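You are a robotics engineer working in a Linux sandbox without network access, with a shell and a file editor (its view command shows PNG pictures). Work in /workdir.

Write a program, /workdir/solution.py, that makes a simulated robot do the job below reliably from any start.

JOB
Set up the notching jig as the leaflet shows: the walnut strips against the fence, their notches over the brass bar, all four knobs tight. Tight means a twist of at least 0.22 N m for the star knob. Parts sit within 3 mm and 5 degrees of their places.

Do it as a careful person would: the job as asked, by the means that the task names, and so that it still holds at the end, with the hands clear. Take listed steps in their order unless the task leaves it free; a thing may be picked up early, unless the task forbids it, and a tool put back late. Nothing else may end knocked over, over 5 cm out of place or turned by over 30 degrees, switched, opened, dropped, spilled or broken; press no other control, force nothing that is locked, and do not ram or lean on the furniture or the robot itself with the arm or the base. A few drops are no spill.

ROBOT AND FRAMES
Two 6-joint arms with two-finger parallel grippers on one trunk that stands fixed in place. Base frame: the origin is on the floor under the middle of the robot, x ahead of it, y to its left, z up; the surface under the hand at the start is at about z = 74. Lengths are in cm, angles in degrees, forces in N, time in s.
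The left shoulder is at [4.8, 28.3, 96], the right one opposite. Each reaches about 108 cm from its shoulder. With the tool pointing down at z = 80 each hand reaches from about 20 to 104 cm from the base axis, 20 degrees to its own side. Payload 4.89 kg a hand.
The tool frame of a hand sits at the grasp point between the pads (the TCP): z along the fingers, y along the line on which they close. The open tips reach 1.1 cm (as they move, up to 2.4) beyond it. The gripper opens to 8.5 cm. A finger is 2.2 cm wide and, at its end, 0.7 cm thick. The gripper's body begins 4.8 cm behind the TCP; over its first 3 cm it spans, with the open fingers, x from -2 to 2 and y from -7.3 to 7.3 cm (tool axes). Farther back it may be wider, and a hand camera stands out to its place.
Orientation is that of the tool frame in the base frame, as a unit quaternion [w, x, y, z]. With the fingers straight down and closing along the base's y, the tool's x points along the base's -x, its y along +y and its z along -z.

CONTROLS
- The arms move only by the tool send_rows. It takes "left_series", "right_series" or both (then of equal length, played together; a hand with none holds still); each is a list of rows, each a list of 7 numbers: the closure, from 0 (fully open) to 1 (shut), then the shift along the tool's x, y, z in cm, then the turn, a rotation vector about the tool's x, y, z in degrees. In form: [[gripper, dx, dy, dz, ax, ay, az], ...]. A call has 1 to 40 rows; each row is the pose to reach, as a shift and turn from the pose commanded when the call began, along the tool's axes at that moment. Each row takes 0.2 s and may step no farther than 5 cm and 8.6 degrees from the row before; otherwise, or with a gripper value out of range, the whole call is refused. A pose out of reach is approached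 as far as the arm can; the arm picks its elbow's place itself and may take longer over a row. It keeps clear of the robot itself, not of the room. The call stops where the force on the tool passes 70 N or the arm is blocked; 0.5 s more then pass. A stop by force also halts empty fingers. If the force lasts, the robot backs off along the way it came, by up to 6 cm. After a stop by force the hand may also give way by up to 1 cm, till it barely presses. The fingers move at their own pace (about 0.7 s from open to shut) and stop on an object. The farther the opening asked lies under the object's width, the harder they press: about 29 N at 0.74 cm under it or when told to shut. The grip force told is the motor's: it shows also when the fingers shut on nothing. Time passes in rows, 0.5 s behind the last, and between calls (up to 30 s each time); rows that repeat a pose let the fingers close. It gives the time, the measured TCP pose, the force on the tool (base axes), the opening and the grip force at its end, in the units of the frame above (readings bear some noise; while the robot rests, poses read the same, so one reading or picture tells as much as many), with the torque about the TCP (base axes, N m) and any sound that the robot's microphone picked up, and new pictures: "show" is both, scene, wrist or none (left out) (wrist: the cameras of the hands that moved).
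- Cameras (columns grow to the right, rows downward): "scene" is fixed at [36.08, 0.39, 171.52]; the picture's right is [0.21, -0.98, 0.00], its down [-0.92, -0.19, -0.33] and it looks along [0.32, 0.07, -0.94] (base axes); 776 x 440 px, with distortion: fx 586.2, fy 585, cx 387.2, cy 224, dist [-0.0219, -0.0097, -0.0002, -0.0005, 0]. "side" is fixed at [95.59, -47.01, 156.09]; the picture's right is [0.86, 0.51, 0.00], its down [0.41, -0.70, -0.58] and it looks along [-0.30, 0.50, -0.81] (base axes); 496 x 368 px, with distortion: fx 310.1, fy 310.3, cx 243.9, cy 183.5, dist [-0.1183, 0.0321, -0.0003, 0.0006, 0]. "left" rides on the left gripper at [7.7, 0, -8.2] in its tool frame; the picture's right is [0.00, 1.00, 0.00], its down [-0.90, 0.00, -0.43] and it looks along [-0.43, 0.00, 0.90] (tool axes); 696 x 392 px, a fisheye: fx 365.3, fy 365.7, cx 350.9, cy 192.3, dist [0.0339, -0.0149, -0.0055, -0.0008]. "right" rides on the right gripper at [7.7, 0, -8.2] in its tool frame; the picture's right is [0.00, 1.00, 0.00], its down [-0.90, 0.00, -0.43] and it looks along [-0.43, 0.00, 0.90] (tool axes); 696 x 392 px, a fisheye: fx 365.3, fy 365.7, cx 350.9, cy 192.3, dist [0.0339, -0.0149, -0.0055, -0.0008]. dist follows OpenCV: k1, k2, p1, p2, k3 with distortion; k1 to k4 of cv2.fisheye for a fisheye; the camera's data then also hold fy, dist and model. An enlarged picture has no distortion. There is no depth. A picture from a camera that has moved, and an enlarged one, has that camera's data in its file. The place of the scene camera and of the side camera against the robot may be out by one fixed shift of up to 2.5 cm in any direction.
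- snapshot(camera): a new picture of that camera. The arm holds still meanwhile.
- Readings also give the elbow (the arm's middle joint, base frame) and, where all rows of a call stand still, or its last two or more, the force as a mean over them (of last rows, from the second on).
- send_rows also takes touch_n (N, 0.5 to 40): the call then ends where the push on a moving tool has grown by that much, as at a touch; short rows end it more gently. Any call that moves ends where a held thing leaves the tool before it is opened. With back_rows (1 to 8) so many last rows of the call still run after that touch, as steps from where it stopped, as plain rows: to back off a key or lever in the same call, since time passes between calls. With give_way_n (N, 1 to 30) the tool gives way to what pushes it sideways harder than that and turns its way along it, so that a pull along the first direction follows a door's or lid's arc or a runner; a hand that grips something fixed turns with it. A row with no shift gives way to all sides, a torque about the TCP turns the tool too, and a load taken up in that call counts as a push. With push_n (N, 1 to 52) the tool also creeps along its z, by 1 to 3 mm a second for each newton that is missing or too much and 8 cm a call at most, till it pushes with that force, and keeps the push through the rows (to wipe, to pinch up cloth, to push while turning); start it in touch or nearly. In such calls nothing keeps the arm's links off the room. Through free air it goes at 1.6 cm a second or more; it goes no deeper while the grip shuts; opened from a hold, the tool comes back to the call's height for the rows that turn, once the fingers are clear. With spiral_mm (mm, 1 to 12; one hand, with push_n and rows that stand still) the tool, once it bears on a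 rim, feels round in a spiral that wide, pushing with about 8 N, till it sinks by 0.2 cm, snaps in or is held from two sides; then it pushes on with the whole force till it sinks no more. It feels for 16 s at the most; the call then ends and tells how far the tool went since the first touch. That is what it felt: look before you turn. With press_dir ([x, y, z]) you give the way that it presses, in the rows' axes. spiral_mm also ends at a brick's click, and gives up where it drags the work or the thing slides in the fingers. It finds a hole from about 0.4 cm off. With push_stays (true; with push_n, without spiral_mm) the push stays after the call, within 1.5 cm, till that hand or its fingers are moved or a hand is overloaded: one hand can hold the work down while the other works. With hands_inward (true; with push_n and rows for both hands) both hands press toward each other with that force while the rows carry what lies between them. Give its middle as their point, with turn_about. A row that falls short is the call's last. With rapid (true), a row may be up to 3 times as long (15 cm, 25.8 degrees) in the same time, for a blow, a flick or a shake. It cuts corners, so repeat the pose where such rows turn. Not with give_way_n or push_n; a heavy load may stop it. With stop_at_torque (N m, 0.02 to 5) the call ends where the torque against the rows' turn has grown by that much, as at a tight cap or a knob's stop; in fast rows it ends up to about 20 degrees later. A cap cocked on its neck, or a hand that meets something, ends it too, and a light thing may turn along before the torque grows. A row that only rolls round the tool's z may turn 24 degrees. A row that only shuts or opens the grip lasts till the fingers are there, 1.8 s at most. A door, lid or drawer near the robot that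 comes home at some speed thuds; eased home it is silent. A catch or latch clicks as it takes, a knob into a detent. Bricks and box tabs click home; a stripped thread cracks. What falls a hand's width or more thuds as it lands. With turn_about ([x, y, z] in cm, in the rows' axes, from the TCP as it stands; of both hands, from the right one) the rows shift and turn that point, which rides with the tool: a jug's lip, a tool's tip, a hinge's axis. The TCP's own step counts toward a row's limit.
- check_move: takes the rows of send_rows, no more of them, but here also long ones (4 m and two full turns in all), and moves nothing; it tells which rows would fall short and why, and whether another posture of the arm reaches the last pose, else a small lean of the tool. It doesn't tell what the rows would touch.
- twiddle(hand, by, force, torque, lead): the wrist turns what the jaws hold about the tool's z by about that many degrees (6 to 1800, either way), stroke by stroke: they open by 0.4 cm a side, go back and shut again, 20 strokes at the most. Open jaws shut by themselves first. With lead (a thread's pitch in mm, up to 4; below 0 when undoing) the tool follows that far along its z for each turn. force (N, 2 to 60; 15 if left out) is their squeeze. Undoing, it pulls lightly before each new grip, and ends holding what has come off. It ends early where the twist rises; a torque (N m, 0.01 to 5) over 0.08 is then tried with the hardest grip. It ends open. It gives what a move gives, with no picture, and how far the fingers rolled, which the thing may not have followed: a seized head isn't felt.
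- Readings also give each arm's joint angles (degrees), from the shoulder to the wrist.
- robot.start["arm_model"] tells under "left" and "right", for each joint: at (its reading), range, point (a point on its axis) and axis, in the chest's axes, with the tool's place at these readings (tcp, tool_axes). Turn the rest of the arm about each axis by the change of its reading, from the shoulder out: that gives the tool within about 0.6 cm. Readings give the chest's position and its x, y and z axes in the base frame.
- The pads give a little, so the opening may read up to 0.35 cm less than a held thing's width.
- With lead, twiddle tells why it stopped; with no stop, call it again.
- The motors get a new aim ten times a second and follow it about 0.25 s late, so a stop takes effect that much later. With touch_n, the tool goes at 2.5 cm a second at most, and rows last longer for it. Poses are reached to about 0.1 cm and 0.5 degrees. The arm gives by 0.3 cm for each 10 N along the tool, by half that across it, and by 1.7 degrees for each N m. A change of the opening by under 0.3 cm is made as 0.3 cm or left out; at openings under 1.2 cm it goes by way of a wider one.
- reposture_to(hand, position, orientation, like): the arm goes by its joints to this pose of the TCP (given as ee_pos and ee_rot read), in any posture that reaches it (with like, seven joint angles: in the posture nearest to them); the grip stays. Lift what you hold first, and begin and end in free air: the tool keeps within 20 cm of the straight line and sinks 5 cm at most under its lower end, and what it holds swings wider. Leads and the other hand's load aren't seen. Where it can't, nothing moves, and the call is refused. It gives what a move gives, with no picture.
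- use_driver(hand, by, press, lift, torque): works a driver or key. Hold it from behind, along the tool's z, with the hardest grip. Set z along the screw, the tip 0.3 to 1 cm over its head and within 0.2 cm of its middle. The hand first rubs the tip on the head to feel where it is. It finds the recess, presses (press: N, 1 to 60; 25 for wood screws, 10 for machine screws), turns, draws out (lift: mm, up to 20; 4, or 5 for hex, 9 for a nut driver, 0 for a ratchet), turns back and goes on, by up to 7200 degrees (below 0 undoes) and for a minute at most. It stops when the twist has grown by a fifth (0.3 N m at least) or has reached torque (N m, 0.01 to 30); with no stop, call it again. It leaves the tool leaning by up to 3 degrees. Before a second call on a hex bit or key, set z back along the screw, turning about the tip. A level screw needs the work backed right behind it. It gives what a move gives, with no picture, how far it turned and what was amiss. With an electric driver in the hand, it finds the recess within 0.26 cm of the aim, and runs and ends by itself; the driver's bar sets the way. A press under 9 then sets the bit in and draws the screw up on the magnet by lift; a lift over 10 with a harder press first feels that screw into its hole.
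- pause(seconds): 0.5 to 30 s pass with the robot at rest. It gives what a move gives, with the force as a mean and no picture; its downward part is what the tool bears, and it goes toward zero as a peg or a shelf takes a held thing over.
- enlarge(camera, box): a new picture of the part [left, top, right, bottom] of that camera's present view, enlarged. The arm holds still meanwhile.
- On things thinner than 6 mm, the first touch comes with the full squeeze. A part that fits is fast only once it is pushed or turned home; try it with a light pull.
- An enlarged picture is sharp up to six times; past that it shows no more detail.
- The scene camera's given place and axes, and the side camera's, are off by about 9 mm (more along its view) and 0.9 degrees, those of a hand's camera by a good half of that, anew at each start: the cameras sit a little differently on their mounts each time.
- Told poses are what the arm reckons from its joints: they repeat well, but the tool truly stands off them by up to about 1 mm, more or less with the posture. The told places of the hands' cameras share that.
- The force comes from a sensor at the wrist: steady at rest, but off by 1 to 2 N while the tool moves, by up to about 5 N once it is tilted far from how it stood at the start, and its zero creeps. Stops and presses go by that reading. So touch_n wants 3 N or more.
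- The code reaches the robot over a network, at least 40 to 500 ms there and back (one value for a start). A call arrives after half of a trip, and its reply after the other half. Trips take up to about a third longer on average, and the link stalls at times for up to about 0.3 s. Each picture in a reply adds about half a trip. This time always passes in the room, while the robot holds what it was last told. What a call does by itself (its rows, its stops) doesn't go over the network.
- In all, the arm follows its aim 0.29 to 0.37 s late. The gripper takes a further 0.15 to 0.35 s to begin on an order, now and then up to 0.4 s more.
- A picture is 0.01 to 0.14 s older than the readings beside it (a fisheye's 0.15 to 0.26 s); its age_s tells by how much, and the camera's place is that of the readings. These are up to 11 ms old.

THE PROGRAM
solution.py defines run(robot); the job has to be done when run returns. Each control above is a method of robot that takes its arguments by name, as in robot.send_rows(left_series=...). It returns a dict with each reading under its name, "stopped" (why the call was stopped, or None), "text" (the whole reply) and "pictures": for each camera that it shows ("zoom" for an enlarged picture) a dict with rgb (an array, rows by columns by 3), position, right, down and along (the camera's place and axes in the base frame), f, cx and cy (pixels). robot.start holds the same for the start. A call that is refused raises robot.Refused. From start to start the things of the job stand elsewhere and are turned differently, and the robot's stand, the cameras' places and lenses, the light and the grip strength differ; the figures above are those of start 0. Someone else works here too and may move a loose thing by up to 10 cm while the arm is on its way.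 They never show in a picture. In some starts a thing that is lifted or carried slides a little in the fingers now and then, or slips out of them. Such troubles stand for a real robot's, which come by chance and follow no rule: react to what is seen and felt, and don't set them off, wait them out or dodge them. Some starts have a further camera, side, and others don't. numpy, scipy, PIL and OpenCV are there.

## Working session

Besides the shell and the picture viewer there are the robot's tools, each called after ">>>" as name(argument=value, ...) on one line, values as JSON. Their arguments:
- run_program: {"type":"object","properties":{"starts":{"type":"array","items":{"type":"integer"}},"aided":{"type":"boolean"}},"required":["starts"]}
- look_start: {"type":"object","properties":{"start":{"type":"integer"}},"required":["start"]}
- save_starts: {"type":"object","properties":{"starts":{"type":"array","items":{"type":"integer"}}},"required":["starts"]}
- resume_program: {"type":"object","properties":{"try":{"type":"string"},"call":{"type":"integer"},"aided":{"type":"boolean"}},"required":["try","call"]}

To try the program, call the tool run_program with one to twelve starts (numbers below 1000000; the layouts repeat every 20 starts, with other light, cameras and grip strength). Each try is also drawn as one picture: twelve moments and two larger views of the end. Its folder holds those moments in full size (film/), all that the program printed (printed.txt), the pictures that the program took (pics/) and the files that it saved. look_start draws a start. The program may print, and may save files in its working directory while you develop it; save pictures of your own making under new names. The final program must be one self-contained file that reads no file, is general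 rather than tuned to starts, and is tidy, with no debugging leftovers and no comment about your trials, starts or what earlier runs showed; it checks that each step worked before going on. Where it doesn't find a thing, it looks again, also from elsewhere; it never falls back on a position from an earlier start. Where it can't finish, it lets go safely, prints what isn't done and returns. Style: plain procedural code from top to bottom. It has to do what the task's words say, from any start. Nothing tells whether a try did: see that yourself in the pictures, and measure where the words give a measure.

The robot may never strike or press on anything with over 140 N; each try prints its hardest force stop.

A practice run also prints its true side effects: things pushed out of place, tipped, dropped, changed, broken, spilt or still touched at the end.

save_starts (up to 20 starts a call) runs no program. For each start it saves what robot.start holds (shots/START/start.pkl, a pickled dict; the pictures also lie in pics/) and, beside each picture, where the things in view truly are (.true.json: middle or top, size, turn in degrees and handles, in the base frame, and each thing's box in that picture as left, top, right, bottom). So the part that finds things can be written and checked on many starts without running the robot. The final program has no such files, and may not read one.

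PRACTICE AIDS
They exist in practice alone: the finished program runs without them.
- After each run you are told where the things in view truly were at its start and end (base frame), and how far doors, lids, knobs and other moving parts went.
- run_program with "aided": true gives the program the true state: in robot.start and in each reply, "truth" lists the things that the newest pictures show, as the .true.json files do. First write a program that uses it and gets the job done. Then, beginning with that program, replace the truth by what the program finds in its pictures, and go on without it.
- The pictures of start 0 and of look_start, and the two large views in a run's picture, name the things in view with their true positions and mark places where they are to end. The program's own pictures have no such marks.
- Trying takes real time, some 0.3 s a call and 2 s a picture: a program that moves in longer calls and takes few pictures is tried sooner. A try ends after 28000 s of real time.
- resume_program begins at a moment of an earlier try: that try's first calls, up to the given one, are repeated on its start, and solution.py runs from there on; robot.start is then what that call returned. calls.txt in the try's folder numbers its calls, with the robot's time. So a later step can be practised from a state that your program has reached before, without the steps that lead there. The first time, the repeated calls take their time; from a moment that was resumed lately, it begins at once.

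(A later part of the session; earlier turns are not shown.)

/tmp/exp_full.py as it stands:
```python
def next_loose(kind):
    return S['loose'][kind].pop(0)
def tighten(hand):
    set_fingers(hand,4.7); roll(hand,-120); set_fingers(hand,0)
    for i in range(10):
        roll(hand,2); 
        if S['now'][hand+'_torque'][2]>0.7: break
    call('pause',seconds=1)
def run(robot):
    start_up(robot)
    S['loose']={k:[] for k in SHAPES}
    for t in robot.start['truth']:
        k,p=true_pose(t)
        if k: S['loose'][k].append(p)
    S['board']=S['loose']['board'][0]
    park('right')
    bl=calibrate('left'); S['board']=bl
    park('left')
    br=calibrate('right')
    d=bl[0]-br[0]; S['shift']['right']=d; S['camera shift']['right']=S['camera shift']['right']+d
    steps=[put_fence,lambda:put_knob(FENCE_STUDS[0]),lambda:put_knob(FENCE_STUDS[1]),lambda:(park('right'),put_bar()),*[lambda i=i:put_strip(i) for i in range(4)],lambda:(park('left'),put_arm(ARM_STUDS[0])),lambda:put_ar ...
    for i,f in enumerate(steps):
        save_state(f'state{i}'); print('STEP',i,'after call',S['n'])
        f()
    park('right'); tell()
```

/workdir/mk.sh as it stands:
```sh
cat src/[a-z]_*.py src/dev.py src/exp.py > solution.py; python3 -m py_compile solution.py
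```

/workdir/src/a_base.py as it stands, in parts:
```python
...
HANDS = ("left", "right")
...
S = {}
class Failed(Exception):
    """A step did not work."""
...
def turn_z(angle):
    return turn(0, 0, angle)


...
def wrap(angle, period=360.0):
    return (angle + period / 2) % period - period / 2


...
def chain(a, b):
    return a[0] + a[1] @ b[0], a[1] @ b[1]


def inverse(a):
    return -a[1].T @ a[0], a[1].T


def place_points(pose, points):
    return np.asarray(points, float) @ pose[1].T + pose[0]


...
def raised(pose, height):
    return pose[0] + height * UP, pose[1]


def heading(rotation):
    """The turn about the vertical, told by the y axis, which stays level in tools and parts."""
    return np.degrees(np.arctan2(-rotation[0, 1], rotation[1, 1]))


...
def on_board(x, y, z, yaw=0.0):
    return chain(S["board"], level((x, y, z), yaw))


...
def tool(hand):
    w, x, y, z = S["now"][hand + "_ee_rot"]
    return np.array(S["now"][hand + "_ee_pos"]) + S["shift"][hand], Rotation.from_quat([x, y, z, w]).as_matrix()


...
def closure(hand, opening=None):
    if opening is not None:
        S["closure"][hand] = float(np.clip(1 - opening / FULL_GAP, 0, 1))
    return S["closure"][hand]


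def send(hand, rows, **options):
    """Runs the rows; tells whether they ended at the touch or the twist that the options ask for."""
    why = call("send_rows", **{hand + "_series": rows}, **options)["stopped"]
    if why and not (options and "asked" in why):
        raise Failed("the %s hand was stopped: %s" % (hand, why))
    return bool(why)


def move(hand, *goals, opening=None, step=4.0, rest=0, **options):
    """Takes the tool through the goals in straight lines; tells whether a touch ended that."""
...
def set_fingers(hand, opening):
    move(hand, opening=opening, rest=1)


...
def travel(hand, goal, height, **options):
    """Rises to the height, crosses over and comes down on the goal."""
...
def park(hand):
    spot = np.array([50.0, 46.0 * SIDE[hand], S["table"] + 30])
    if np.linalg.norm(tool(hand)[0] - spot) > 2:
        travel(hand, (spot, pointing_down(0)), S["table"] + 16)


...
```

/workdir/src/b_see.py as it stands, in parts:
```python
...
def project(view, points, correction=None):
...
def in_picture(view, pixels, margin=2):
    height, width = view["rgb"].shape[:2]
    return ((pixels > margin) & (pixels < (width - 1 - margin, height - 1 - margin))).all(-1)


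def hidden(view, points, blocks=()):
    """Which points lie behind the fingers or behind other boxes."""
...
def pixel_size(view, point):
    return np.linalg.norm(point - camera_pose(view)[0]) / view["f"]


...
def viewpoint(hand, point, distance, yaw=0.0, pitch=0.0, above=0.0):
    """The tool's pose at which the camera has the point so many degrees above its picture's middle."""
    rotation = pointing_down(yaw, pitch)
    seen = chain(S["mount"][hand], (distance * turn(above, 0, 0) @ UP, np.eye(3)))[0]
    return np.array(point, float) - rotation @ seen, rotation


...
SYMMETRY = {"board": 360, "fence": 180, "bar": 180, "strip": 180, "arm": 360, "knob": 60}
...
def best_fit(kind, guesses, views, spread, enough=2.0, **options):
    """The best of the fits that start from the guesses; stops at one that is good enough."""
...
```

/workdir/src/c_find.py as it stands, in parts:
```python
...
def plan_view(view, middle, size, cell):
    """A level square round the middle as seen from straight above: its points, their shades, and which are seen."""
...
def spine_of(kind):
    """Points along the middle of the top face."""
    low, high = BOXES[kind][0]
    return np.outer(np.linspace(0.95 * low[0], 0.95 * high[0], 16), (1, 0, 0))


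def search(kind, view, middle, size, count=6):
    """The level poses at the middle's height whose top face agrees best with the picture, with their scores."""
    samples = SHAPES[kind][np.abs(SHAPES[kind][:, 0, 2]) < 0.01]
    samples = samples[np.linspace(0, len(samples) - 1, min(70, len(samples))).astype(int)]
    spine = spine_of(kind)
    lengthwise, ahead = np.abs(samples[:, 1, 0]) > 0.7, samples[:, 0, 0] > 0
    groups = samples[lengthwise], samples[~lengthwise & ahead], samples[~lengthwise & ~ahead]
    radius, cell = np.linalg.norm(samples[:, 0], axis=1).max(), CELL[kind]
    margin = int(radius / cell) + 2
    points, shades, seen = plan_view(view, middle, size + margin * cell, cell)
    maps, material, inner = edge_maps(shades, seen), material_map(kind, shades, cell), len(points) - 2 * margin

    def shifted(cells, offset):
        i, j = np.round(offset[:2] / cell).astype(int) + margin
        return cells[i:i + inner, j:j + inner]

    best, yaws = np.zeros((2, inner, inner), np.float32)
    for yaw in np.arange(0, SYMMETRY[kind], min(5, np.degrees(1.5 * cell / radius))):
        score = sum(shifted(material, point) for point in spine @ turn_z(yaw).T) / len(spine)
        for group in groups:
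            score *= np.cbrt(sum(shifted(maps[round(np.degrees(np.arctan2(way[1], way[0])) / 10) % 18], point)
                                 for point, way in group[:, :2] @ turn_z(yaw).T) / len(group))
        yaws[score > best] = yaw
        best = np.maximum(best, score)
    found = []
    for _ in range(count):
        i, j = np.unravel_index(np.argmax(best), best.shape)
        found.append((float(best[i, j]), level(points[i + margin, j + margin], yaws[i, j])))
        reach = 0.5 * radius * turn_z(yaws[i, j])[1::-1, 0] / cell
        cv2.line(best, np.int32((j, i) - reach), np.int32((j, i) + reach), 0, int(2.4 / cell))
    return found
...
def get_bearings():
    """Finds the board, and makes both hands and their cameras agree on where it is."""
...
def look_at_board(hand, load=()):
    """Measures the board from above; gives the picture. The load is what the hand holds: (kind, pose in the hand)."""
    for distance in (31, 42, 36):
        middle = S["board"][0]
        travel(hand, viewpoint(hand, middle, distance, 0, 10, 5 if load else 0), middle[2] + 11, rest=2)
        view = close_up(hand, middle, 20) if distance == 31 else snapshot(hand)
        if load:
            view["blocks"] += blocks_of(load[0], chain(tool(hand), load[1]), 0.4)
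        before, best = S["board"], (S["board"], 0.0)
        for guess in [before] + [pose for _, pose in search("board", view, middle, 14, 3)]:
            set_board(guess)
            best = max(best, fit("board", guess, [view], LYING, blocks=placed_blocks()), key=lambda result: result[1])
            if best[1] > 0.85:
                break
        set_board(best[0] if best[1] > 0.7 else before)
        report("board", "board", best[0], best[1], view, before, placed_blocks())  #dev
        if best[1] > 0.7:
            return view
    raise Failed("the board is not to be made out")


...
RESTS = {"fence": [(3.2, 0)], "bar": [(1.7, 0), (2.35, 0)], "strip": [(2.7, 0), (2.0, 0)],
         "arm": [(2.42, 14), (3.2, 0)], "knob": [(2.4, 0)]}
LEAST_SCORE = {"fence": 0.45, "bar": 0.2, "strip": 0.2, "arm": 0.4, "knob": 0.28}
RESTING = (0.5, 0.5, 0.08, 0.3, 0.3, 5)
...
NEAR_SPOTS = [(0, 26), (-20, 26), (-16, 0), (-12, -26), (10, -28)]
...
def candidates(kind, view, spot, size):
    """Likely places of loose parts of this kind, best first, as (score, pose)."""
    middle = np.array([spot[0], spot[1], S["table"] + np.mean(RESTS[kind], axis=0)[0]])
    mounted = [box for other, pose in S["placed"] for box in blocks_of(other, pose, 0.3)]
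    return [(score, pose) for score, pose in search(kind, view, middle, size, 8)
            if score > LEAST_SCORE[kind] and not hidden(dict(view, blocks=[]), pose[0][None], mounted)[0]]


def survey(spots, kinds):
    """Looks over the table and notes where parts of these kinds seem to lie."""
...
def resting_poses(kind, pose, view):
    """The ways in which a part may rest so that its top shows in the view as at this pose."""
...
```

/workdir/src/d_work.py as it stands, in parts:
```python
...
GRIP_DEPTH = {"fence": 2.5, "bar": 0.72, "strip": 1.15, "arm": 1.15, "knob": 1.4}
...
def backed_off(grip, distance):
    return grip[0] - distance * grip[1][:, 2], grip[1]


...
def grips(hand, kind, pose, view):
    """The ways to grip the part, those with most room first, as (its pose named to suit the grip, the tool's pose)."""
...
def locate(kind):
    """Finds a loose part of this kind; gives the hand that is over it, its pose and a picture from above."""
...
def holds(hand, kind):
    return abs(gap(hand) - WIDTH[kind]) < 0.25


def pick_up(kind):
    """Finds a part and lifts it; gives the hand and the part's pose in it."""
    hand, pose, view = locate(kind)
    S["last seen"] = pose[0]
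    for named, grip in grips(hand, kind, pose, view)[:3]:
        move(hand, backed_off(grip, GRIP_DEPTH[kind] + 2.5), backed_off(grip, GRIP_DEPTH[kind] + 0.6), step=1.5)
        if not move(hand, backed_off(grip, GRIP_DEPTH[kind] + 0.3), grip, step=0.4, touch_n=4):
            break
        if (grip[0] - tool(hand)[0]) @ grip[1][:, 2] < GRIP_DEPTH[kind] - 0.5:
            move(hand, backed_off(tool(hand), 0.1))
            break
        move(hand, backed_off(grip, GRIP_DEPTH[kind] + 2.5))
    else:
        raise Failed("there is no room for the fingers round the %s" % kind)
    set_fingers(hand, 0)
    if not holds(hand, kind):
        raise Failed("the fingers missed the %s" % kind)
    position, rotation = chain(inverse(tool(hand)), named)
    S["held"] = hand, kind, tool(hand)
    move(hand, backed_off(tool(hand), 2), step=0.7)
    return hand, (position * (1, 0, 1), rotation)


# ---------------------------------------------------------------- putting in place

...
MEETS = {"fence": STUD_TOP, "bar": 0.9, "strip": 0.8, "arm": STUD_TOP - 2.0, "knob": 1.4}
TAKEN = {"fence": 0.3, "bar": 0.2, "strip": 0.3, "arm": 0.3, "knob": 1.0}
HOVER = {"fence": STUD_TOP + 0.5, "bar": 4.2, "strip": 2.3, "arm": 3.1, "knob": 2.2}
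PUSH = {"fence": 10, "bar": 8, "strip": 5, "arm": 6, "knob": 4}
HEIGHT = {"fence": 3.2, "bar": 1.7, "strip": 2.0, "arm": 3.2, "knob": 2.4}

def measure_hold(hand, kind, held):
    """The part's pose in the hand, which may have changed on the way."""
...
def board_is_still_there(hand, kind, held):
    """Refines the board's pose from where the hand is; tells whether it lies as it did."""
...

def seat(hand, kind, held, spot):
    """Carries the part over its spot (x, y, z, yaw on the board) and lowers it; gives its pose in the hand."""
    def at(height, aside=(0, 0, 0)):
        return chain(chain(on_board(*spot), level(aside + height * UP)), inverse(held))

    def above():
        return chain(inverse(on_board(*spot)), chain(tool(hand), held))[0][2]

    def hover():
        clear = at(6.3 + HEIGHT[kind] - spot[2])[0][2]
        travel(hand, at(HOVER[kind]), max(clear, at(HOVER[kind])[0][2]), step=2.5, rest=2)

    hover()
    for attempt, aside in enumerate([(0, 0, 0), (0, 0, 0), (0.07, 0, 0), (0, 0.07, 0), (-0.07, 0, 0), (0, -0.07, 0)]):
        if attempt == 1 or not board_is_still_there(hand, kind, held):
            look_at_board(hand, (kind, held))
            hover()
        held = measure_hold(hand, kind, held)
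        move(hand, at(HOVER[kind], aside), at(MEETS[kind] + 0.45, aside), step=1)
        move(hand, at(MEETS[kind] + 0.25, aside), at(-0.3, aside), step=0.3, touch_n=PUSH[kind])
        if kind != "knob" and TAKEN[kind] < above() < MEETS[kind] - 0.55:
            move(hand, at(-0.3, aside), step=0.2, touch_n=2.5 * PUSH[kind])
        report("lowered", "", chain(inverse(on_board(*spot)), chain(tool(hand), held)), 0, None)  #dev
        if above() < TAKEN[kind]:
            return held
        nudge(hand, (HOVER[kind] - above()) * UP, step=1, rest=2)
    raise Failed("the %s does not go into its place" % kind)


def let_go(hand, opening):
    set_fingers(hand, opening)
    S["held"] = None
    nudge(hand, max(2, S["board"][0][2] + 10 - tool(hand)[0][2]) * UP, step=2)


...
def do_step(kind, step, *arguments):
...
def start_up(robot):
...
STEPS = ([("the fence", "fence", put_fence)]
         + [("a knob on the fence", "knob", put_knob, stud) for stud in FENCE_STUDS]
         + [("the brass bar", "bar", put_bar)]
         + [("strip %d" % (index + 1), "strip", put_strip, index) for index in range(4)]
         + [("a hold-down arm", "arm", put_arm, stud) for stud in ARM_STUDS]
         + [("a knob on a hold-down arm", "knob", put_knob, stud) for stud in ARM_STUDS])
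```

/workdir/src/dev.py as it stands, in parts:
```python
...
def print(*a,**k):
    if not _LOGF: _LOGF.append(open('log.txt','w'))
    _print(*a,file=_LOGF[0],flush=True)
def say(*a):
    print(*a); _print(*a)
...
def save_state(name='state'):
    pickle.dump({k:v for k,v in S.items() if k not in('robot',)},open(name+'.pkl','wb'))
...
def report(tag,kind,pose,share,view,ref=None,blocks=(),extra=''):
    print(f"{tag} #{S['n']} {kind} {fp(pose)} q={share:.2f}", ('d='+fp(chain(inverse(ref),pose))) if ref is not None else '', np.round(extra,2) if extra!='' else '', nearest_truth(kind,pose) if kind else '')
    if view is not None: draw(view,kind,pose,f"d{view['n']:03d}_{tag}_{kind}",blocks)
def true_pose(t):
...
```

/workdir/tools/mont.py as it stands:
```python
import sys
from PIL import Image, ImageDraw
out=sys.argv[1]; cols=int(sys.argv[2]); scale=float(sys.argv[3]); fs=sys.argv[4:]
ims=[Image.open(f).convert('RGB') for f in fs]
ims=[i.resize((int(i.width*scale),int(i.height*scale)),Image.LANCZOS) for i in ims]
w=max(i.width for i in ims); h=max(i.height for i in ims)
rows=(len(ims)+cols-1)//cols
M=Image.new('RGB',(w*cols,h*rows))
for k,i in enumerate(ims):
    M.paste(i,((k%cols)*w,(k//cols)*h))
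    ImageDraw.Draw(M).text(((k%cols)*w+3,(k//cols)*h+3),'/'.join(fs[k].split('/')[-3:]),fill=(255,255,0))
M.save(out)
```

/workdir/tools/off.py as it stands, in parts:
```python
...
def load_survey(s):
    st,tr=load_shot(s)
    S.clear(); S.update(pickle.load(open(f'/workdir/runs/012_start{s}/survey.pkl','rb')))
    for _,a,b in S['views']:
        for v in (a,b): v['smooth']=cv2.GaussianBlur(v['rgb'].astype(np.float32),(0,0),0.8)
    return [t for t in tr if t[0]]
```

```bash
cd /workdir && tail -8 runs/016_start3/log.txt | cut -c1-330; tail -3 runs/016_start3/calls.txt | cut -c1-400; ls runs/013_start3 | grep -E "check|board_board|tight"; grep -E "^(check|tight|Trouble|The|lowered|STEP)" runs/013_start3/printed.txt | cut -c1-220
```

```text
  #61 161.3 send r  p[ 81.19 -12.08  84.01] y90.1 l0.1 F[ 0.1 -0.2 -2.6] T[0.02, 0.03, 0.01] g4.2/29.2 
  #62 164.7 send r {'touch_n': 5} p[ 81.22 -12.03  81.02] y89.8 l0.6 F[-0.6 -0.1  1.1] T[0.04, -0.02, 0.02] g4.2/28.6 stopped in row 14 (right hand): TOUCH'
  #63 172.0 send r {'push_n': 8, 'spiral_mm': 2} p[ 81.18 -12.07  78.7 ] y90.0 l0.9 F[-1.1 -0.2  0. ] T[-0.08, -0.06, -0.01] g4.2/28.7 the right tool went since the first touch: [-0.03, -0.02, -2.33] | stopped in row 3 (right hand): it sank and bears again, or is held from two sides; the commanded pose is now the measured one
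  #64 173.8 send r  p[ 81.18 -12.07  78.7 ] y90.0 l0.9 F[-0.2  0.  -0.3] T[-0.01, -0.05, 0.01] g5.65/0.1 
  #66 175.1 send r  p[ 81.09 -12.09  78.89] y90.0 l0.1 F[ 0.  -0.1 -0.1] T[0.0, -0.02, 0.02] g5.65/0.0 
  #67 177.3 send r  p[ 81.1 -12.1  78.9] y90.0 l0.1 F[-0.5  0.1  0.7] T[-0.06, -0.11, -0.04] g4.2/28.6 
  #68 179.5 send r {'touch_n': 8} p[ 81.09 -12.1   82.87] y90.0 l0.1 F[-0.4 -0.4  0. ] T[0.04, -0.06, -0.01] g2.65/2.0 stopped in row 9 (right hand): the held thing left the tool; the commanded pose is now the measured one
FAILED the right hand was stopped: stopped in row 9 (right hand): the held thing left the tool; the commanded pose is now the measured one ['S [ 4.5  2.8 -0. ] 12s z-0.0 b0.0', 'W [ 4.6  0.9 -0. ] 13s z-0.0 b0.1', 'S [ 4.5  2.8 -0. ] 9s z-0.0 b0.0', 'W [ 2.8  1.9 -0. ] 13s z-0.0 b0.0', 'S [ 4.6  2.8 -0. ] 10s z-0.0 b0.0', 'W [4.
66 175.1 s send_rows
67 177.3 s send_rows
68 179.5 s send_rows
d066_board_board.jpg
d066_check_fence.jpg
d082_board_board.jpg
d110_tight_knob.jpg
d115_board_board.jpg
d115_check_knob.jpg
d131_board_board.jpg
d178_board_board.jpg
d225_board_board.jpg
STEP 0 the fence after call 45 clock 81.1
lowered #61  [ 0.   -0.02  0.  ] y-0.01 t[-0.08 -0.17] q=0.00   
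check #66 fence [ 81.   -12.18  79.13] y90.35 t[-0.03  0.  ] q=0.99 d=[ 0.01 -0.01 -0.  ] y0.27 t[-0.03  0.  ] 1.0 ERR[-0.1   0.02 -0.07] 0
STEP 1 a knob on the fence after call 66 clock 126.5
lowered #79  [0.05 0.02 1.22] y0.36 t[-0.07 -0.25] q=0.00   
lowered #86  [0.04 0.03 0.62] y-0.17 t[ 0.09 -0.14] q=0.00   
tight #110 knob [81.09 -0.99 81.44] y10.25 t[0.01 0.05] q=0.94 d=[ 0.1   0.01 -0.09] y-0.53 t[0.01 0.05]  ERR[-0.01  0.01 -0.16] -1
check #115 knob [81.   -1.04 81.53] y10.17 t[-0.  0.] q=0.00 d=[0. 0. 0.] y-0.00 t[0. 0.] 1.0 ERR[-0.1  -0.04 -0.07] -1
The knob is not in its place yet.
lowered #128  [0.03 0.1  2.26] y0.07 t[-0.03 -0.09] q=0.00   
lowered #135  [-0.01 -0.02  2.28] y0.28 t[-0.17  0.18] q=0.00   
lowered #140  [0.07 0.02 2.26] y0.20 t[-0.11  0.02] q=0.00   
lowered #145  [-0.02 -0.01  2.28] y-0.38 t[ 0.12 -0.11] q=0.00   
lowered #150  [-0.    0.01  2.28] y-0.28 t[-0.12 -0.08] q=0.00   
lowered #155  [ 0.06 -0.03  2.27] y0.21 t[0.  0.1] q=0.00   
Trouble: the knob does not go into its place.
lowered #175  [-0.02  0.    2.28] y-0.30 t[-0.46  0.02] q=0.00   
lowered #182  [ 0.   -0.03  2.23] y0.37 t[ 0.12 -0.11] q=0.00   
lowered #187  [ 0.11 -0.07  2.24] y-0.19 t[ 0.08 -0.1 ] q=0.00   
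lowered #192  [ 0.02 -0.02  2.29] y0.35 t[-0.04 -0.01] q=0.00   
lowered #197  [ 0.01 -0.01  2.26] y0.28 t[-0.02  0.16] q=0.00   
lowered #202  [ 0.02 -0.03  2.21] y-0.10 t[0.01 0.09] q=0.00   
Trouble: the knob does not go into its place.
lowered #222  [ 0.02 -0.02  2.31] y0.17 t[ 0.06 -0.07] q=0.00   
lowered #229  [ 0.01 -0.02  2.28] y0.04 t[ 0.12 -0.2 ] q=0.00   
lowered #234  [ 0.05 -0.03  2.29] y-0.01 t[0.14 0.26] q=0.00   
lowered #239  [ 0.05 -0.01  2.29] y0.06 t[-0.1  -0.15] q=0.00   
lowered #244  [ 0.04 -0.01  2.27] y0.01 t[-0.06 -0.17] q=0.00   
lowered #249  [ 0.02 -0.01  2.29] y0.02 t[-0.08 -0.14] q=0.00   
Trouble: the knob does not go into its place.
```

```bash
cd /workdir && python3 tools/mont.py /tmp/m.jpg 3 0.7 runs/013_start3/d115_check_knob.jpg runs/013_start3/d115_board_board.jpg runs/013_start3/d110_tight_knob.jpg; python3 -c "
import cv2;print(cv2.imread('/workdir/runs/013_start3/d115_check_knob.jpg').shape)"
```

```text
(696, 696, 3)
```

View /tmp/m.jpg

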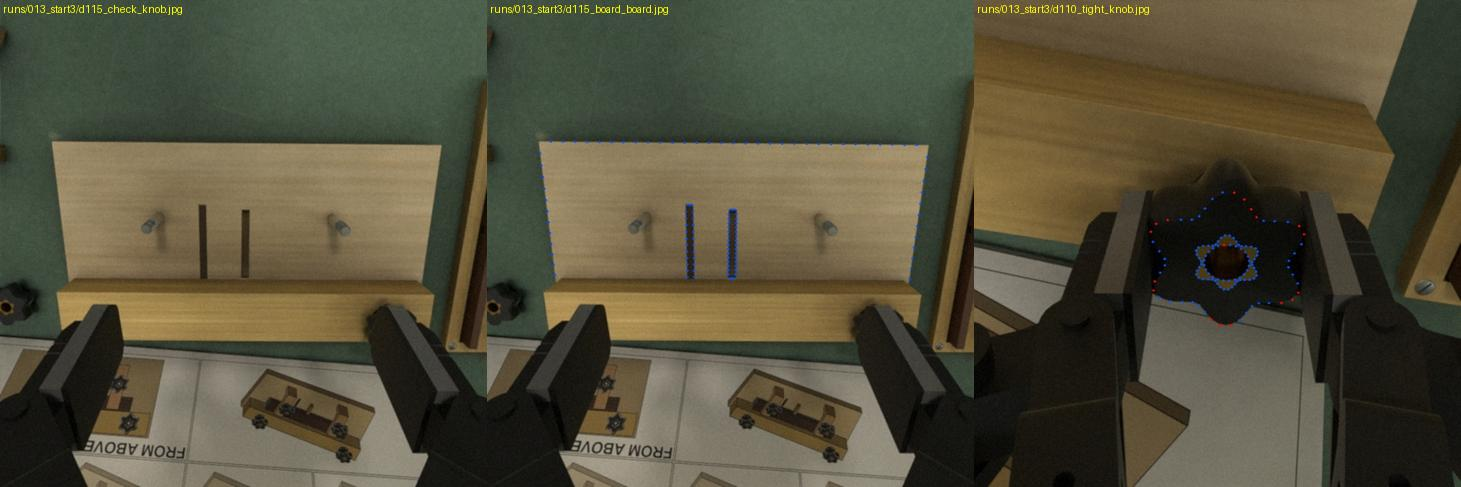

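```bash
cd /workdir && cat tools/off.py; cat /tmp/t3.py; cat > /tmp/b1.py <<'E'
exec(open('/workdir/tools/off.py').read())
ims=[]
for s in range(10):
    load_survey(s)
    T=[true_pose(t) for t in pickle.load(open(f'/workdir/shots/{s}/start.pkl','rb')).get('truth',[])]
    print(s,len(T))
E
python3 /tmp/b1.py 2>&1 | tail -12
```

```text
import sys,pickle,json,glob,time,types
src=''.join(open(f).read() for f in sorted(glob.glob('/workdir/src/[a-z]_*.py')))+open('/workdir/src/dev.py').read()
exec(compile(src,'all','exec'),globals())
def load_shot(s):
    st=pickle.load(open(f'/workdir/shots/{s}/start.pkl','rb'))
    seen={}
    for f in glob.glob(f'/workdir/shots/{s}/pics/*.true.json'):
        for t in json.load(open(f))['things']: seen[(t['name'],tuple(t['centre']))]=t
    start_up(types.SimpleNamespace(start=st))
    return st,[true_pose(t) for t in seen.values()]
def load_survey(s):
    st,tr=load_shot(s)
    S.clear(); S.update(pickle.load(open(f'/workdir/runs/012_start{s}/survey.pkl','rb')))
    for _,a,b in S['views']:
        for v in (a,b): v['smooth']=cv2.GaussianBlur(v['rgb'].astype(np.float32),(0,0),0.8)
    return [t for t in tr if t[0]]
exec(open('/workdir/tools/off.py').read())
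TOP={'fence':3.2,'bar':1.9,'strip':2.6,'arm':2.7,'knob':2.4}
kind=sys.argv[1]; vi=[int(a) for a in sys.argv[2].split(',')]; which=int(sys.argv[3])
for s in range(10):
    tr=[p for k,p in load_survey(s) if k==kind]
    for i in vi:
        p,*vs=S['views'][i]; v=vs[which]; t=time.time()
        f=search(kind,v,np.array([p[0]+3,p[1],74+TOP[kind]]),19,8)
        out=[]
        for sc,c in f:
            d=[np.linalg.norm((c[0]-q[0])[:2]) for q in tr]; j=int(np.argmin(d))
            ok=d[j]<1.3 and abs(wrap(heading(c[1])-heading(tr[j][1]),min(180,SYMMETRY[kind])))<10
            out.append(f"{'T' if ok else 'f'}{sc*100:.0f}")
        vis=sum(bool(in_picture(v,project(v,q[0]),20) and not hidden(v,q[0][None])[0] and np.abs(q[0][:2]-p[:2]-(3,0)).max()<19) for q in tr)
        print(s,i,vis,' '.join(out),f'{time.time()-t:.1f}s',end='   |   ')
    print()
```

```bash
cd /workdir && sed -i "s/^exec(compile(src,'all','exec'),globals())/exec(compile(src,'all','exec'),globals()); print=_print/" tools/off.py && cat > /tmp/b1.py <<'E'
exec(open('/workdir/tools/off.py').read())
rows=[[],[]]
for s in range(10):
    bar=[p for k,p in load_survey(s) if k=='bar'][0]
    best=None
    for p,w,z in S['views']:
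        q=project(w,bar[0]); 
        if in_picture(w,q,10) and not hidden(w,bar[0][None])[0]:
            d=np.linalg.norm(q-(348,170))
            if best is None or d<best[0]: best=(d,w,z)
    print(s,bar[0]-S['board'][0],round(heading(bar[1])),round(best[0]))
    for r,v in zip(rows,best[1:]):
        q=project(v,bar[0]); h=7/pixel_size(v,bar[0])
        M=np.array([[75/h,0,75-q[0]*75/h],[0,75/h,75-q[1]*75/h]])
        r.append(cv2.warpAffine(v['rgb'],M,(150,150),flags=cv2.INTER_CUBIC))
cv2.imwrite('/tmp/m.png',np.vstack([np.hstack(r) for r in rows])[...,::-1])
E
python3 /tmp/b1.py; python3 /tmp/t3.py bar 0,1 0;  python3 /tmp/t3.py bar 0,1 1
```

```text
0 [-20.78  22.97  -0.33] -131 55
1 [-22.05  15.37  -0.34] -115 122
2 [-24.19  19.84  -0.3 ] -40 105
3 [-17.89  25.52   0.44] 90 17
4 [-23.82  29.28  -0.32] 25 53
5 [-23.21  30.82  -0.34] 84 54
6 [-22.25  25.5   -0.29] 27 43
7 [-18.03  25.46   0.41] 90 24
8 [-22.05  22.83  -0.41] 48 64
9 [-22.15  23.89  -0.34] 148 52
0 0 0 f47 f39 f32 f31 f25 f23 f22 f20 0.4s   |   0 1 1 T58 f31 f24 f22 f22 f22 f21 f19 0.4s   |   
1 0 0 f48 f37 f32 f28 f27 f27 f26 f25 0.4s   |   1 1 1 T54 f32 f24 f24 f23 f23 f21 f21 0.4s   |   
2 0 0 f31 f30 f28 f26 f26 f25 f24 f21 0.4s   |   2 1 1 T61 f33 f31 f26 f25 f24 f22 f22 0.4s   |   
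3 0 0 f46 f29 f28 f26 f23 f23 f19 f18 0.4s   |   3 1 1 T32 f31 f24 f23 f21 f21 f20 f19 0.4s   |   
4 0 0 f38 f37 f33 f24 f24 f22 f22 f21 0.4s   |   4 1 1 T56 f29 f24 f23 f23 f22 f22 f20 0.4s   |   
5 0 0 f48 f35 f33 f30 f28 f24 f17 f17 0.4s   |   5 1 1 T50 f28 f26 f24 f23 f21 f19 f18 0.4s   |   
6 0 0 f37 f36 f35 f31 f30 f30 f26 f25 0.4s   |   6 1 1 T36 f33 f28 f28 f26 f24 f24 f22 0.4s   |   
7 0 0 f40 f39 f34 f30 f29 f28 f26 f24 0.4s   |   7 1 1 T31 f28 f24 f24 f23 f21 f20 f19 0.4s   |   
8 0 0 f38 f37 f36 f25 f24 f23 f22 f22 0.4s   |   8 1 1 T62 f25 f24 f23 f22 f21 f20 f19 0.4s   |   
9 0 0 f44 f29 f26 f22 f22 f19 f19 f18 0.4s   |   9 1 1 T49 f32 f24 f24 f22 f21 f21 f20 0.4s   |   
0 0 0 f45 f45 f42 f33 f32 f30 f27 f23 0.4s   |   0 1 1 T65 f41 f34 f25 f23 f23 f22 f21 0.4s   |   
1 0 0 f49 f45 f42 f35 f32 f29 f27 f26 0.4s   |   1 1 1 T56 f42 f31 f24 f23 f23 f23 f22 0.4s   |   
2 0 0 f43 f42 f32 f31 f29 f25 f24 f23 0.4s   |   2 1 1 T62 f42 f30 f28 f27 f25 f25 f23 0.4s   |   
3 0 0 f38 f37 f34 f30 f27 f25 f22 f21 0.4s   |   3 1 1 f30 T30 f29 f25 f24 f23 f23 f21 0.4s   |   
4 0 0 f47 f43 f32 f32 f31 f26 f26 f25 0.4s   |   4 1 1 T55 f46 f34 f26 f25 f24 f23 f23 0.4s   |   
5 0 0 f52 f44 f32 f27 f26 f25 f25 f20 0.4s   |   5 1 1 T56 f42 f30 f27 f24 f24 f23 f23 0.4s   |   
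6 0 0 f44 f43 f35 f32 f31 f29 f28 f26 0.4s   |   6 1 1 T49 f32 f29 f27 f26 f25 f23 f23 0.4s   |   
7 0 0 f49 f44 f41 f37 f33 f29 f27 f26 0.4s   |   7 1 1 f41 T38 f29 f26 f25 f25 f24 f24 0.4s   |   
8 0 0 f45 f44 f42 f28 f28 f28 f28 f28 0.4s   |   8 1 1 T68 f45 f25 f25 f24 f23 f22 f21 0.4s   |   
9 0 0 f49 f41 f37 f31 f28 f27 f27 f24 0.4s   |   9 1 1 T51 f46 f38 f27 f27 f24 f23 f23 0.4s   |   
```

View /tmp/m.png

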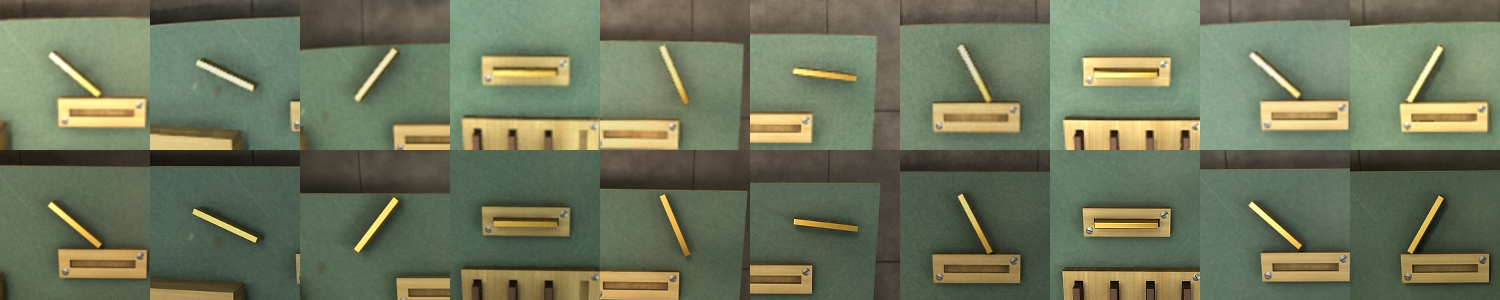

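```bash
cd /workdir && cat > /tmp/t4.py <<'E'
exec(open('/workdir/tools/off.py').read())
kind=sys.argv[1]; which=int(sys.argv[2])
for s in range(10):
    tr=[p for k,p in load_survey(s) if k==kind]
    out=[]
    for p,*vs in S['views']:
        v=vs[which]
        for sc,c in candidates(kind,v,p+(3,0,0),19):
            d=[np.linalg.norm((c[0]-q[0])[:2]) for q in tr]; j=int(np.argmin(d))
            ok=d[j]<1.3 and abs(wrap(heading(c[1])-heading(tr[j][1]),min(180,SYMMETRY[kind])))<10
            pose,share=best_fit(kind,resting_poses(kind,c,v),[v],RESTING,reaches=(0.3,0.15,0.08))
            pts,sh,_=plan_view(v,pose[0],17,0.1)
            cells=np.round((place_points(pose,spine_of(kind))-pts[0,0])/0.1).astype(int)
            col=np.median(sh[cells[:,0],cells[:,1]],0)
            out.append((sc*share,f"{'T' if ok else 'f'}{sc*100:.0f}/{share*100:.0f}/{(col[1]-col[2])*100:.0f}",ok))
    out.sort(reverse=True)
    print(s,' '.join(o[1] for i,o in enumerate(out) if i<9 or o[2]))
E
python3 /tmp/t4.py bar 0; python3 /tmp/t4.py bar 1
```

```text
0 T59/92/28 f43/56/43 f39/57/47 f46/46/27 f30/64/27 f29/66/33 f31/56/35 f27/64/35 f32/53/40
1 T51/95/11 f47/62/36 f43/65/20 T27/96/66 f28/79/37 f30/73/22 f32/62/45 f33/53/38 f32/54/37
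2 T61/74/21 f35/63/27 f25/81/42 f23/86/44 f34/57/43 f29/64/46 f29/64/52 f31/54/44 f30/53/46
3 T34/91/62 f47/59/43 f43/50/37 f29/62/24 f26/60/42 f22/68/29 f29/52/35 f31/47/38 f21/69/22
4 T56/90/41 f35/88/40 f45/56/17 f37/66/44 f39/54/47 f26/76/45 f29/66/15 f28/66/35 f30/57/31
5 f42/83/31 f47/74/43 T49/67/68 f37/83/29 f32/86/42 f36/66/44 f39/59/44 f35/64/25 f30/64/42
6 T34/71/18 f34/70/43 f30/79/41 f36/64/50 f38/59/47 f30/61/31 f32/57/13 f28/61/41 f29/58/24
7 T30/91/48 f40/65/40 f36/66/41 f29/79/39 f40/58/44 f32/64/26 f29/69/22 f27/71/46 f28/66/33
8 T64/94/9 f38/83/37 f37/61/39 f41/51/31 f39/53/22 f27/69/25 f32/57/34 f24/72/36 f35/50/24
9 T52/96/25 f45/64/48 f41/62/40 f39/65/33 f27/85/44 f30/71/32 f23/86/38 f29/68/21 f29/65/23
0 T63/92/73 f45/62/46 f47/57/48 f29/69/30 f39/51/48 f43/42/32 f29/58/49 f41/41/45 f29/57/28
1 T53/94/51 T48/99/71 f43/70/22 f43/65/36 f43/51/40 f46/45/40 f27/72/39 f32/56/21 f31/51/25
2 T58/54/61 f39/79/45 f42/71/45 f44/59/48 f24/82/45 f29/68/31 f31/60/29 f33/55/27 f32/54/28
3 f39/72/43 T30/84/76 f40/54/44 f32/64/46 f34/59/27 f28/63/25 f41/41/44 f26/65/24 f22/76/43
4 T54/73/78 f41/68/46 f46/52/44 f33/69/28 f48/47/49 f34/66/27 f43/45/18 f34/53/49 f32/56/35
5 f41/78/46 T55/53/76 f48/56/47 f32/75/28 f40/56/45 f36/62/31 f33/60/39 f26/72/44 f31/56/25
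6 f47/83/44 T48/53/65 f40/60/46 f32/73/27 f32/72/47 f35/56/26 f27/68/27 f33/51/44 f30/57/44
7 f41/76/43 T39/73/75 f39/73/25 f43/60/43 f45/54/44 f43/45/47 f34/55/43 f30/59/21 f28/60/24
8 T69/99/52 f42/85/40 f43/53/39 f45/45/43 f27/68/39 f42/40/27 f37/43/29 f30/53/27 f27/57/21
9 f52/71/48 T47/61/74 f41/60/40 f34/71/34 f34/69/30 f45/52/48 f43/49/49 f39/48/24 f33/56/28
```

```bash
cd /workdir && cat > /tmp/t5.py <<'E'
exec(open('/workdir/tools/off.py').read())
kind='bar'; tiles=[]
for s in (3,5,6,7):
    tr=[p for k,p in load_survey(s) if k==kind]
    out=[]
    for p,*vs in S['views']:
        v=vs[0]
        for sc,c in candidates(kind,v,p+(3,0,0),19): out.append((sc,c,v))
    out.sort(key=lambda o:-o[0]); row=[]
    for sc,c,v in out[:10]:
        q=project(v,c[0]); h=7/pixel_size(v,c[0])
        M=np.array([[75/h,0,75-q[0]*75/h],[0,75/h,75-q[1]*75/h]])
        im=cv2.warpAffine(v['rgb'],M,(150,150),flags=cv2.INTER_CUBIC)
        for e in project(v,place_points(c,[(-3,0,0),(3,0,0)])): cv2.circle(im,tuple(int(t) for t in M@[*e,1]),2,(255,0,0),-1)
        cv2.putText(im,f'{sc:.2f}',(2,12),0,0.45,(255,255,0)); row.append(im)
    tiles.append(np.hstack(row))
cv2.imwrite('/tmp/m.png',np.vstack(tiles)[...,::-1])
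E
python3 /tmp/t5.py
```

```text
(no output)
```

View /tmp/m.png

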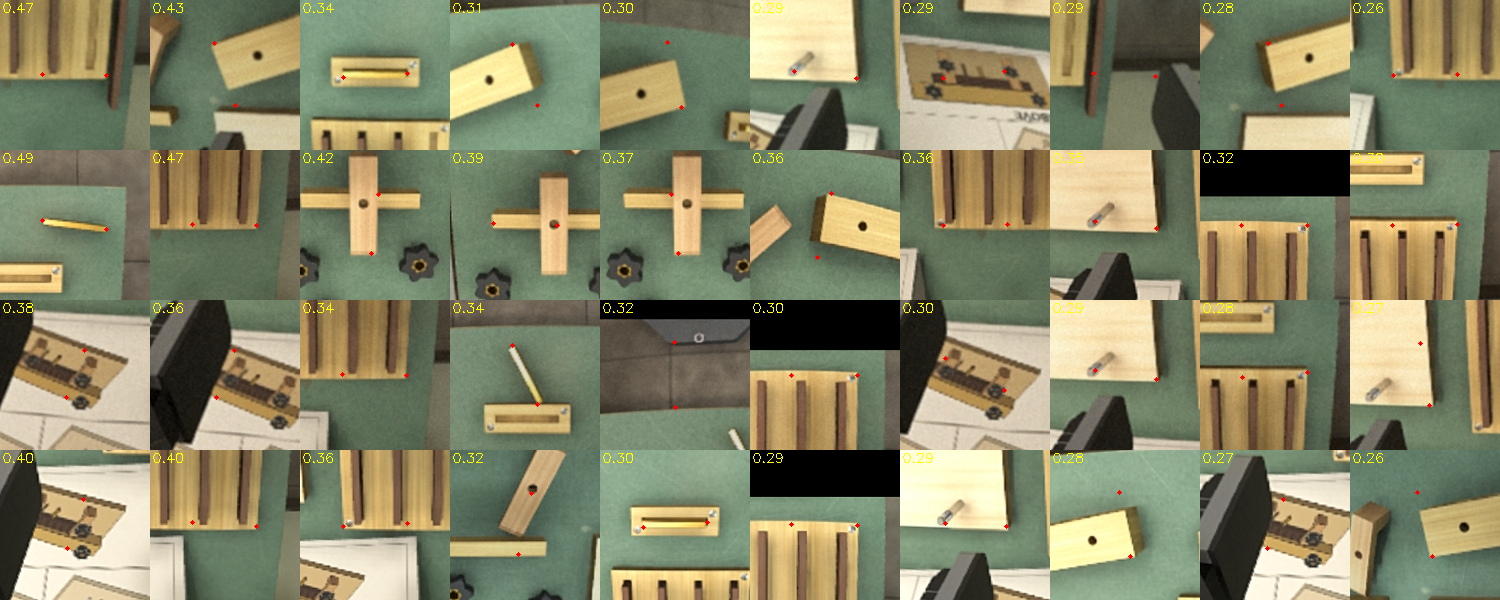

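```bash
cd /workdir && python3 - <<'E'
s=open('src/c_find.py').read()
old=s[s.index("    lengthwise, ahead ="):s.index("    radius, cell = np.linalg.norm")]
new='''    lengthwise = np.abs(samples[:, 1, 0]) > 0.7
    side = np.where(lengthwise, samples[:, 0, 1], samples[:, 0, 0]) > 0
    groups = [(samples[(lengthwise == long) & (side == which)], 0.3 if long else 0.2)
              for long in (True, False) for which in (True, False)]
'''
s=s.replace(old,new)
old=s[s.index("        for group in groups:"):s.index("        yaws[score > best]")]
new='''        for group, weight in groups:
            score *= (sum(shifted(maps[round(np.degrees(np.arctan2(way[1], way[0])) / 10) % 18], point)
                          for point, way in group[:, :2] @ turn_z(yaw).T) / len(group)) ** weight
'''
s=s.replace(old,new)
open('src/c_find.py','w').write(s)
E
cat > /tmp/t6.py <<'E'
exec(open('/workdir/tools/off.py').read())
LEAST_SCORE.update({k:0.15 for k in LEAST_SCORE})
kind=sys.argv[1]
res=[]
for s in range(10):
    tr=[p for k,p in load_survey(s) if k==kind]
    T={};F=[]
    for p,*vs in S['views']:
        for sc,c in candidates(kind,vs[0],p+(3,0,0),19):
            d=[np.linalg.norm((c[0]-q[0])[:2]) for q in tr]; j=int(np.argmin(d))
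            ok=d[j]<1.5 and abs(wrap(heading(c[1])-heading(tr[j][1]),min(180,SYMMETRY[kind])))<10
            if ok: T[j]=max(T.get(j,0),sc)
            else: F.append(sc)
    res.append(f"{s}:T{sorted(int(100*t) for t in T.values())} f{[int(100*f) for f in sorted(F)[::-1][:3]]}")
print(kind,' '.join(res).replace(', ',','))
E
for k in bar fence strip arm knob; do python3 /tmp/t6.py $k & done; wait
```

```text
knob 0:T[31,33,39,41] f[30,28,25] 1:T[38,38,38,42] f[28,27,27] 2:T[39,41,43,44] f[29,27,26] 3:T[34,39,39,40] f[27,27,25] 4:T[38,39,40,42] f[32,26,26] 5:T[37,38,41,42] f[28,27,25] 6:T[36,37,39,39] f[33,32,28] 7:T[33,41,43,43] f[31,23,23] 8:T[38,40,43,43] f[30,27,26] 9:T[34,39,39,42] f[28,25,24]
fence 0:T[78] f[32,27,25] 1:T[78] f[37,36,33] 2:T[83] f[30,30,28] 3:T[80] f[33,27,26] 4:T[77] f[32,26,26] 5:T[76] f[32,30,26] 6:T[86] f[36,29,29] 7:T[81] f[33,30,28] 8:T[82] f[32,30,29] 9:T[85] f[28,27,27]
arm 0:T[64,69] f[48,31,30] 1:T[72,77] f[71,40,40] 2:T[69,83] f[50,35,33] 3:T[78,84] f[42,36,35] 4:T[78,86] f[47,35,30] 5:T[69,76] f[46,36,33] 6:T[74,76] f[45,40,33] 7:T[67,70] f[43,33,33] 8:T[61,80] f[42,33,33] 9:T[62,79] f[46,32,31]
bar 0:T[68] f[33,25,24] 1:T[62] f[31,30,27] 2:T[71] f[29,28,27] 3:T[40] f[31,26,23] 4:T[65] f[30,27,26] 5:T[60] f[31,30,29] 6:T[43] f[30,30,26] 7:T[35] f[28,27,27] 8:T[72] f[32,30,28] 9:T[64] f[32,26,26]
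strip 0:T[67,68,70,74] f[20,20,18] 1:T[64,69,72,77] f[24,19,16] 2:T[62,66,73,74] f[21] 3:T[54,71,77,80] f[15,15] 4:T[59,65,71,80] f[25,20,20] 5:T[61,63,68,74] f[20,15] 6:T[65,66,70,74] f[19,18,17] 7:T[67,70,72,76] f[19] 8:T[58,64,64,78] f[19] 9:T[51,69,72,75] f[]
```

```bash
cd /workdir && python3 - <<'E'
s=open('src/a_base.py').read()
s=s.replace('''    if why and not (options and "asked" in why):
''','''    if why and ("left the tool" in why or not ("asked" in why or "spiral_mm" in options)):
''')
open('src/a_base.py','w').write(s)

s=open('src/c_find.py').read()
s=s.replace("viewpoint(hand, middle, distance, 0, 10, 5 if load else 0)","viewpoint(hand, middle, distance, 0, 0, 9)")
s=s.replace('"fence": 0.45, "bar": 0.2, "strip": 0.2, "arm": 0.4, "knob": 0.28','"fence": 0.45, "bar": 0.25, "strip": 0.25, "arm": 0.4, "knob": 0.28')
open('src/c_find.py','w').write(s)

s=open('src/d_work.py').read()
a=s.index("def pick_up(kind):"); b=s.index("# ---------------------------------------------------------------- putting in place")
s=s[:a]+'''def take(hand, kind, pose, view):
    """Shuts the fingers on the part; gives its pose in the hand."""
    for named, grip in grips(hand, kind, pose, view)[:3]:
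        move(hand, backed_off(grip, GRIP_DEPTH[kind] + 2.5), backed_off(grip, GRIP_DEPTH[kind] + 0.6), step=1.5)
        if not move(hand, backed_off(grip, GRIP_DEPTH[kind] + 0.3), grip, step=0.4, touch_n=4):
            break
        if (grip[0] - tool(hand)[0]) @ grip[1][:, 2] < GRIP_DEPTH[kind] - 0.5:
            move(hand, backed_off(tool(hand), 0.1))
            break
        move(hand, backed_off(grip, GRIP_DEPTH[kind] + 2.5))
    else:
        raise Failed("there is no room for the fingers round the %s" % kind)
    set_fingers(hand, 0)
    if not holds(hand, kind):
        raise Failed("the fingers missed the %s" % kind)
    position, rotation = chain(inverse(tool(hand)), named)
    return position * (1, 0, 1), rotation


def lift(hand, kind, distance):
    """Draws the part up; lets go of it if it hangs on to something heavier."""
    move(hand, backed_off(tool(hand), 0.35), rest=1)
    start = tool(hand)
    if move(hand, backed_off(start, distance), step=0.5, touch_n=6):
        move(hand, backed_off(start, -0.3), step=0.3, touch_n=15)
        S["held"] = None
        raise Failed("the %s does not come free" % kind)


def pick_up(kind):
    """Finds a part and lifts it; gives the hand and the part's pose in it."""
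    hand, pose, view = locate(kind)
    S["last seen"] = pose[0]
    held = take(hand, kind, pose, view)
    S["held"] = hand, kind, tool(hand)
    lift(hand, kind, 1.7)
    return hand, held


'''+s[b:]
a=s.index("def seat(hand"); b=s.index("def let_go(")
s=s[:a]+'''def holding_at(held, spot, height):
    """The tool's pose at which the part is so high above its spot: x, y, z and yaw on the board."""
    return chain(raised(on_board(*spot), height), inverse(held))


def height_above(hand, held, spot):
    return chain(tool(hand), held)[0][2] - on_board(*spot)[0][2]


def sink(hand, kind, held, spot):
    """Lowers the part, feeling round wherever it catches; tells whether it went into its place."""
    way = [height for height in (MEETS[kind] + 0.3, -0.3) if height < height_above(hand, held, spot)]
    move(hand, *[holding_at(held, spot, height) for height in way], step=0.3, touch_n=4)
    for _ in range(5):
        report("lowered", "", chain(inverse(on_board(*spot)), chain(tool(hand), held)), 0, None)  #dev
        if not TAKEN[kind] < height_above(hand, held, spot) < MEETS[kind] + 0.3:
            break
        send(hand, [[closure(hand), 0, 0, 0, 0, 0, 0]] * 3, push_n=8, spiral_mm=2)
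    return height_above(hand, held, spot) < TAKEN[kind]


def seat(hand, kind, held, spot):
    """Carries the part over its spot and lowers it into it; gives its pose in the hand."""
    def hover():
        goal = holding_at(held, spot, HOVER[kind])
        clear = holding_at(held, spot, 6.3 + HEIGHT[kind] - spot[2])[0][2]
        travel(hand, goal, max(clear, goal[0][2]), step=2.5, rest=2)

    hover()
    for attempt in range(3):
        if attempt == 1 or not board_is_still_there(hand, kind, held):
            look_at_board(hand, (kind, held))
            hover()
        held = measure_hold(hand, kind, held)
        move(hand, holding_at(held, spot, HOVER[kind]))
        if sink(hand, kind, held, spot):
            return held
        lift(hand, kind, HOVER[kind] - height_above(hand, held, spot))
    raise Failed("the %s does not go into its place" % kind)


'''+s[b:]
s=s.replace('PUSH = {"fence": 10, "bar": 8, "strip": 5, "arm": 6, "knob": 4}\n','')
s=s.replace('"knob": 2.2}','"knob": 2.6}')
open('src/d_work.py','w').write(s)
E
cat > src/exp.py <<'E'
def run(robot):
    start_up(robot); i=-1
    try:
        get_bearings()
        survey(NEAR_SPOTS, list(RESTS))
        for i,(name,*step) in enumerate(STEPS):
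            save_state(f'state{i}'); print('STEP',i,name,'after call',S['n'],'clock',S.get('clock'))
            do_step(*step)
        for h in HANDS: park(h)
        say('DONE troubles',S.get('troubles',0))
    except KeyboardInterrupt: say('ABORT at',i)
    except Failed as e: say('FAILED at',i,e)
    except Exception: say(traceback.format_exc())
E
cp src/exp.py src/exp_full.py.txt; sh mk.sh
```

```text
(no output)
```

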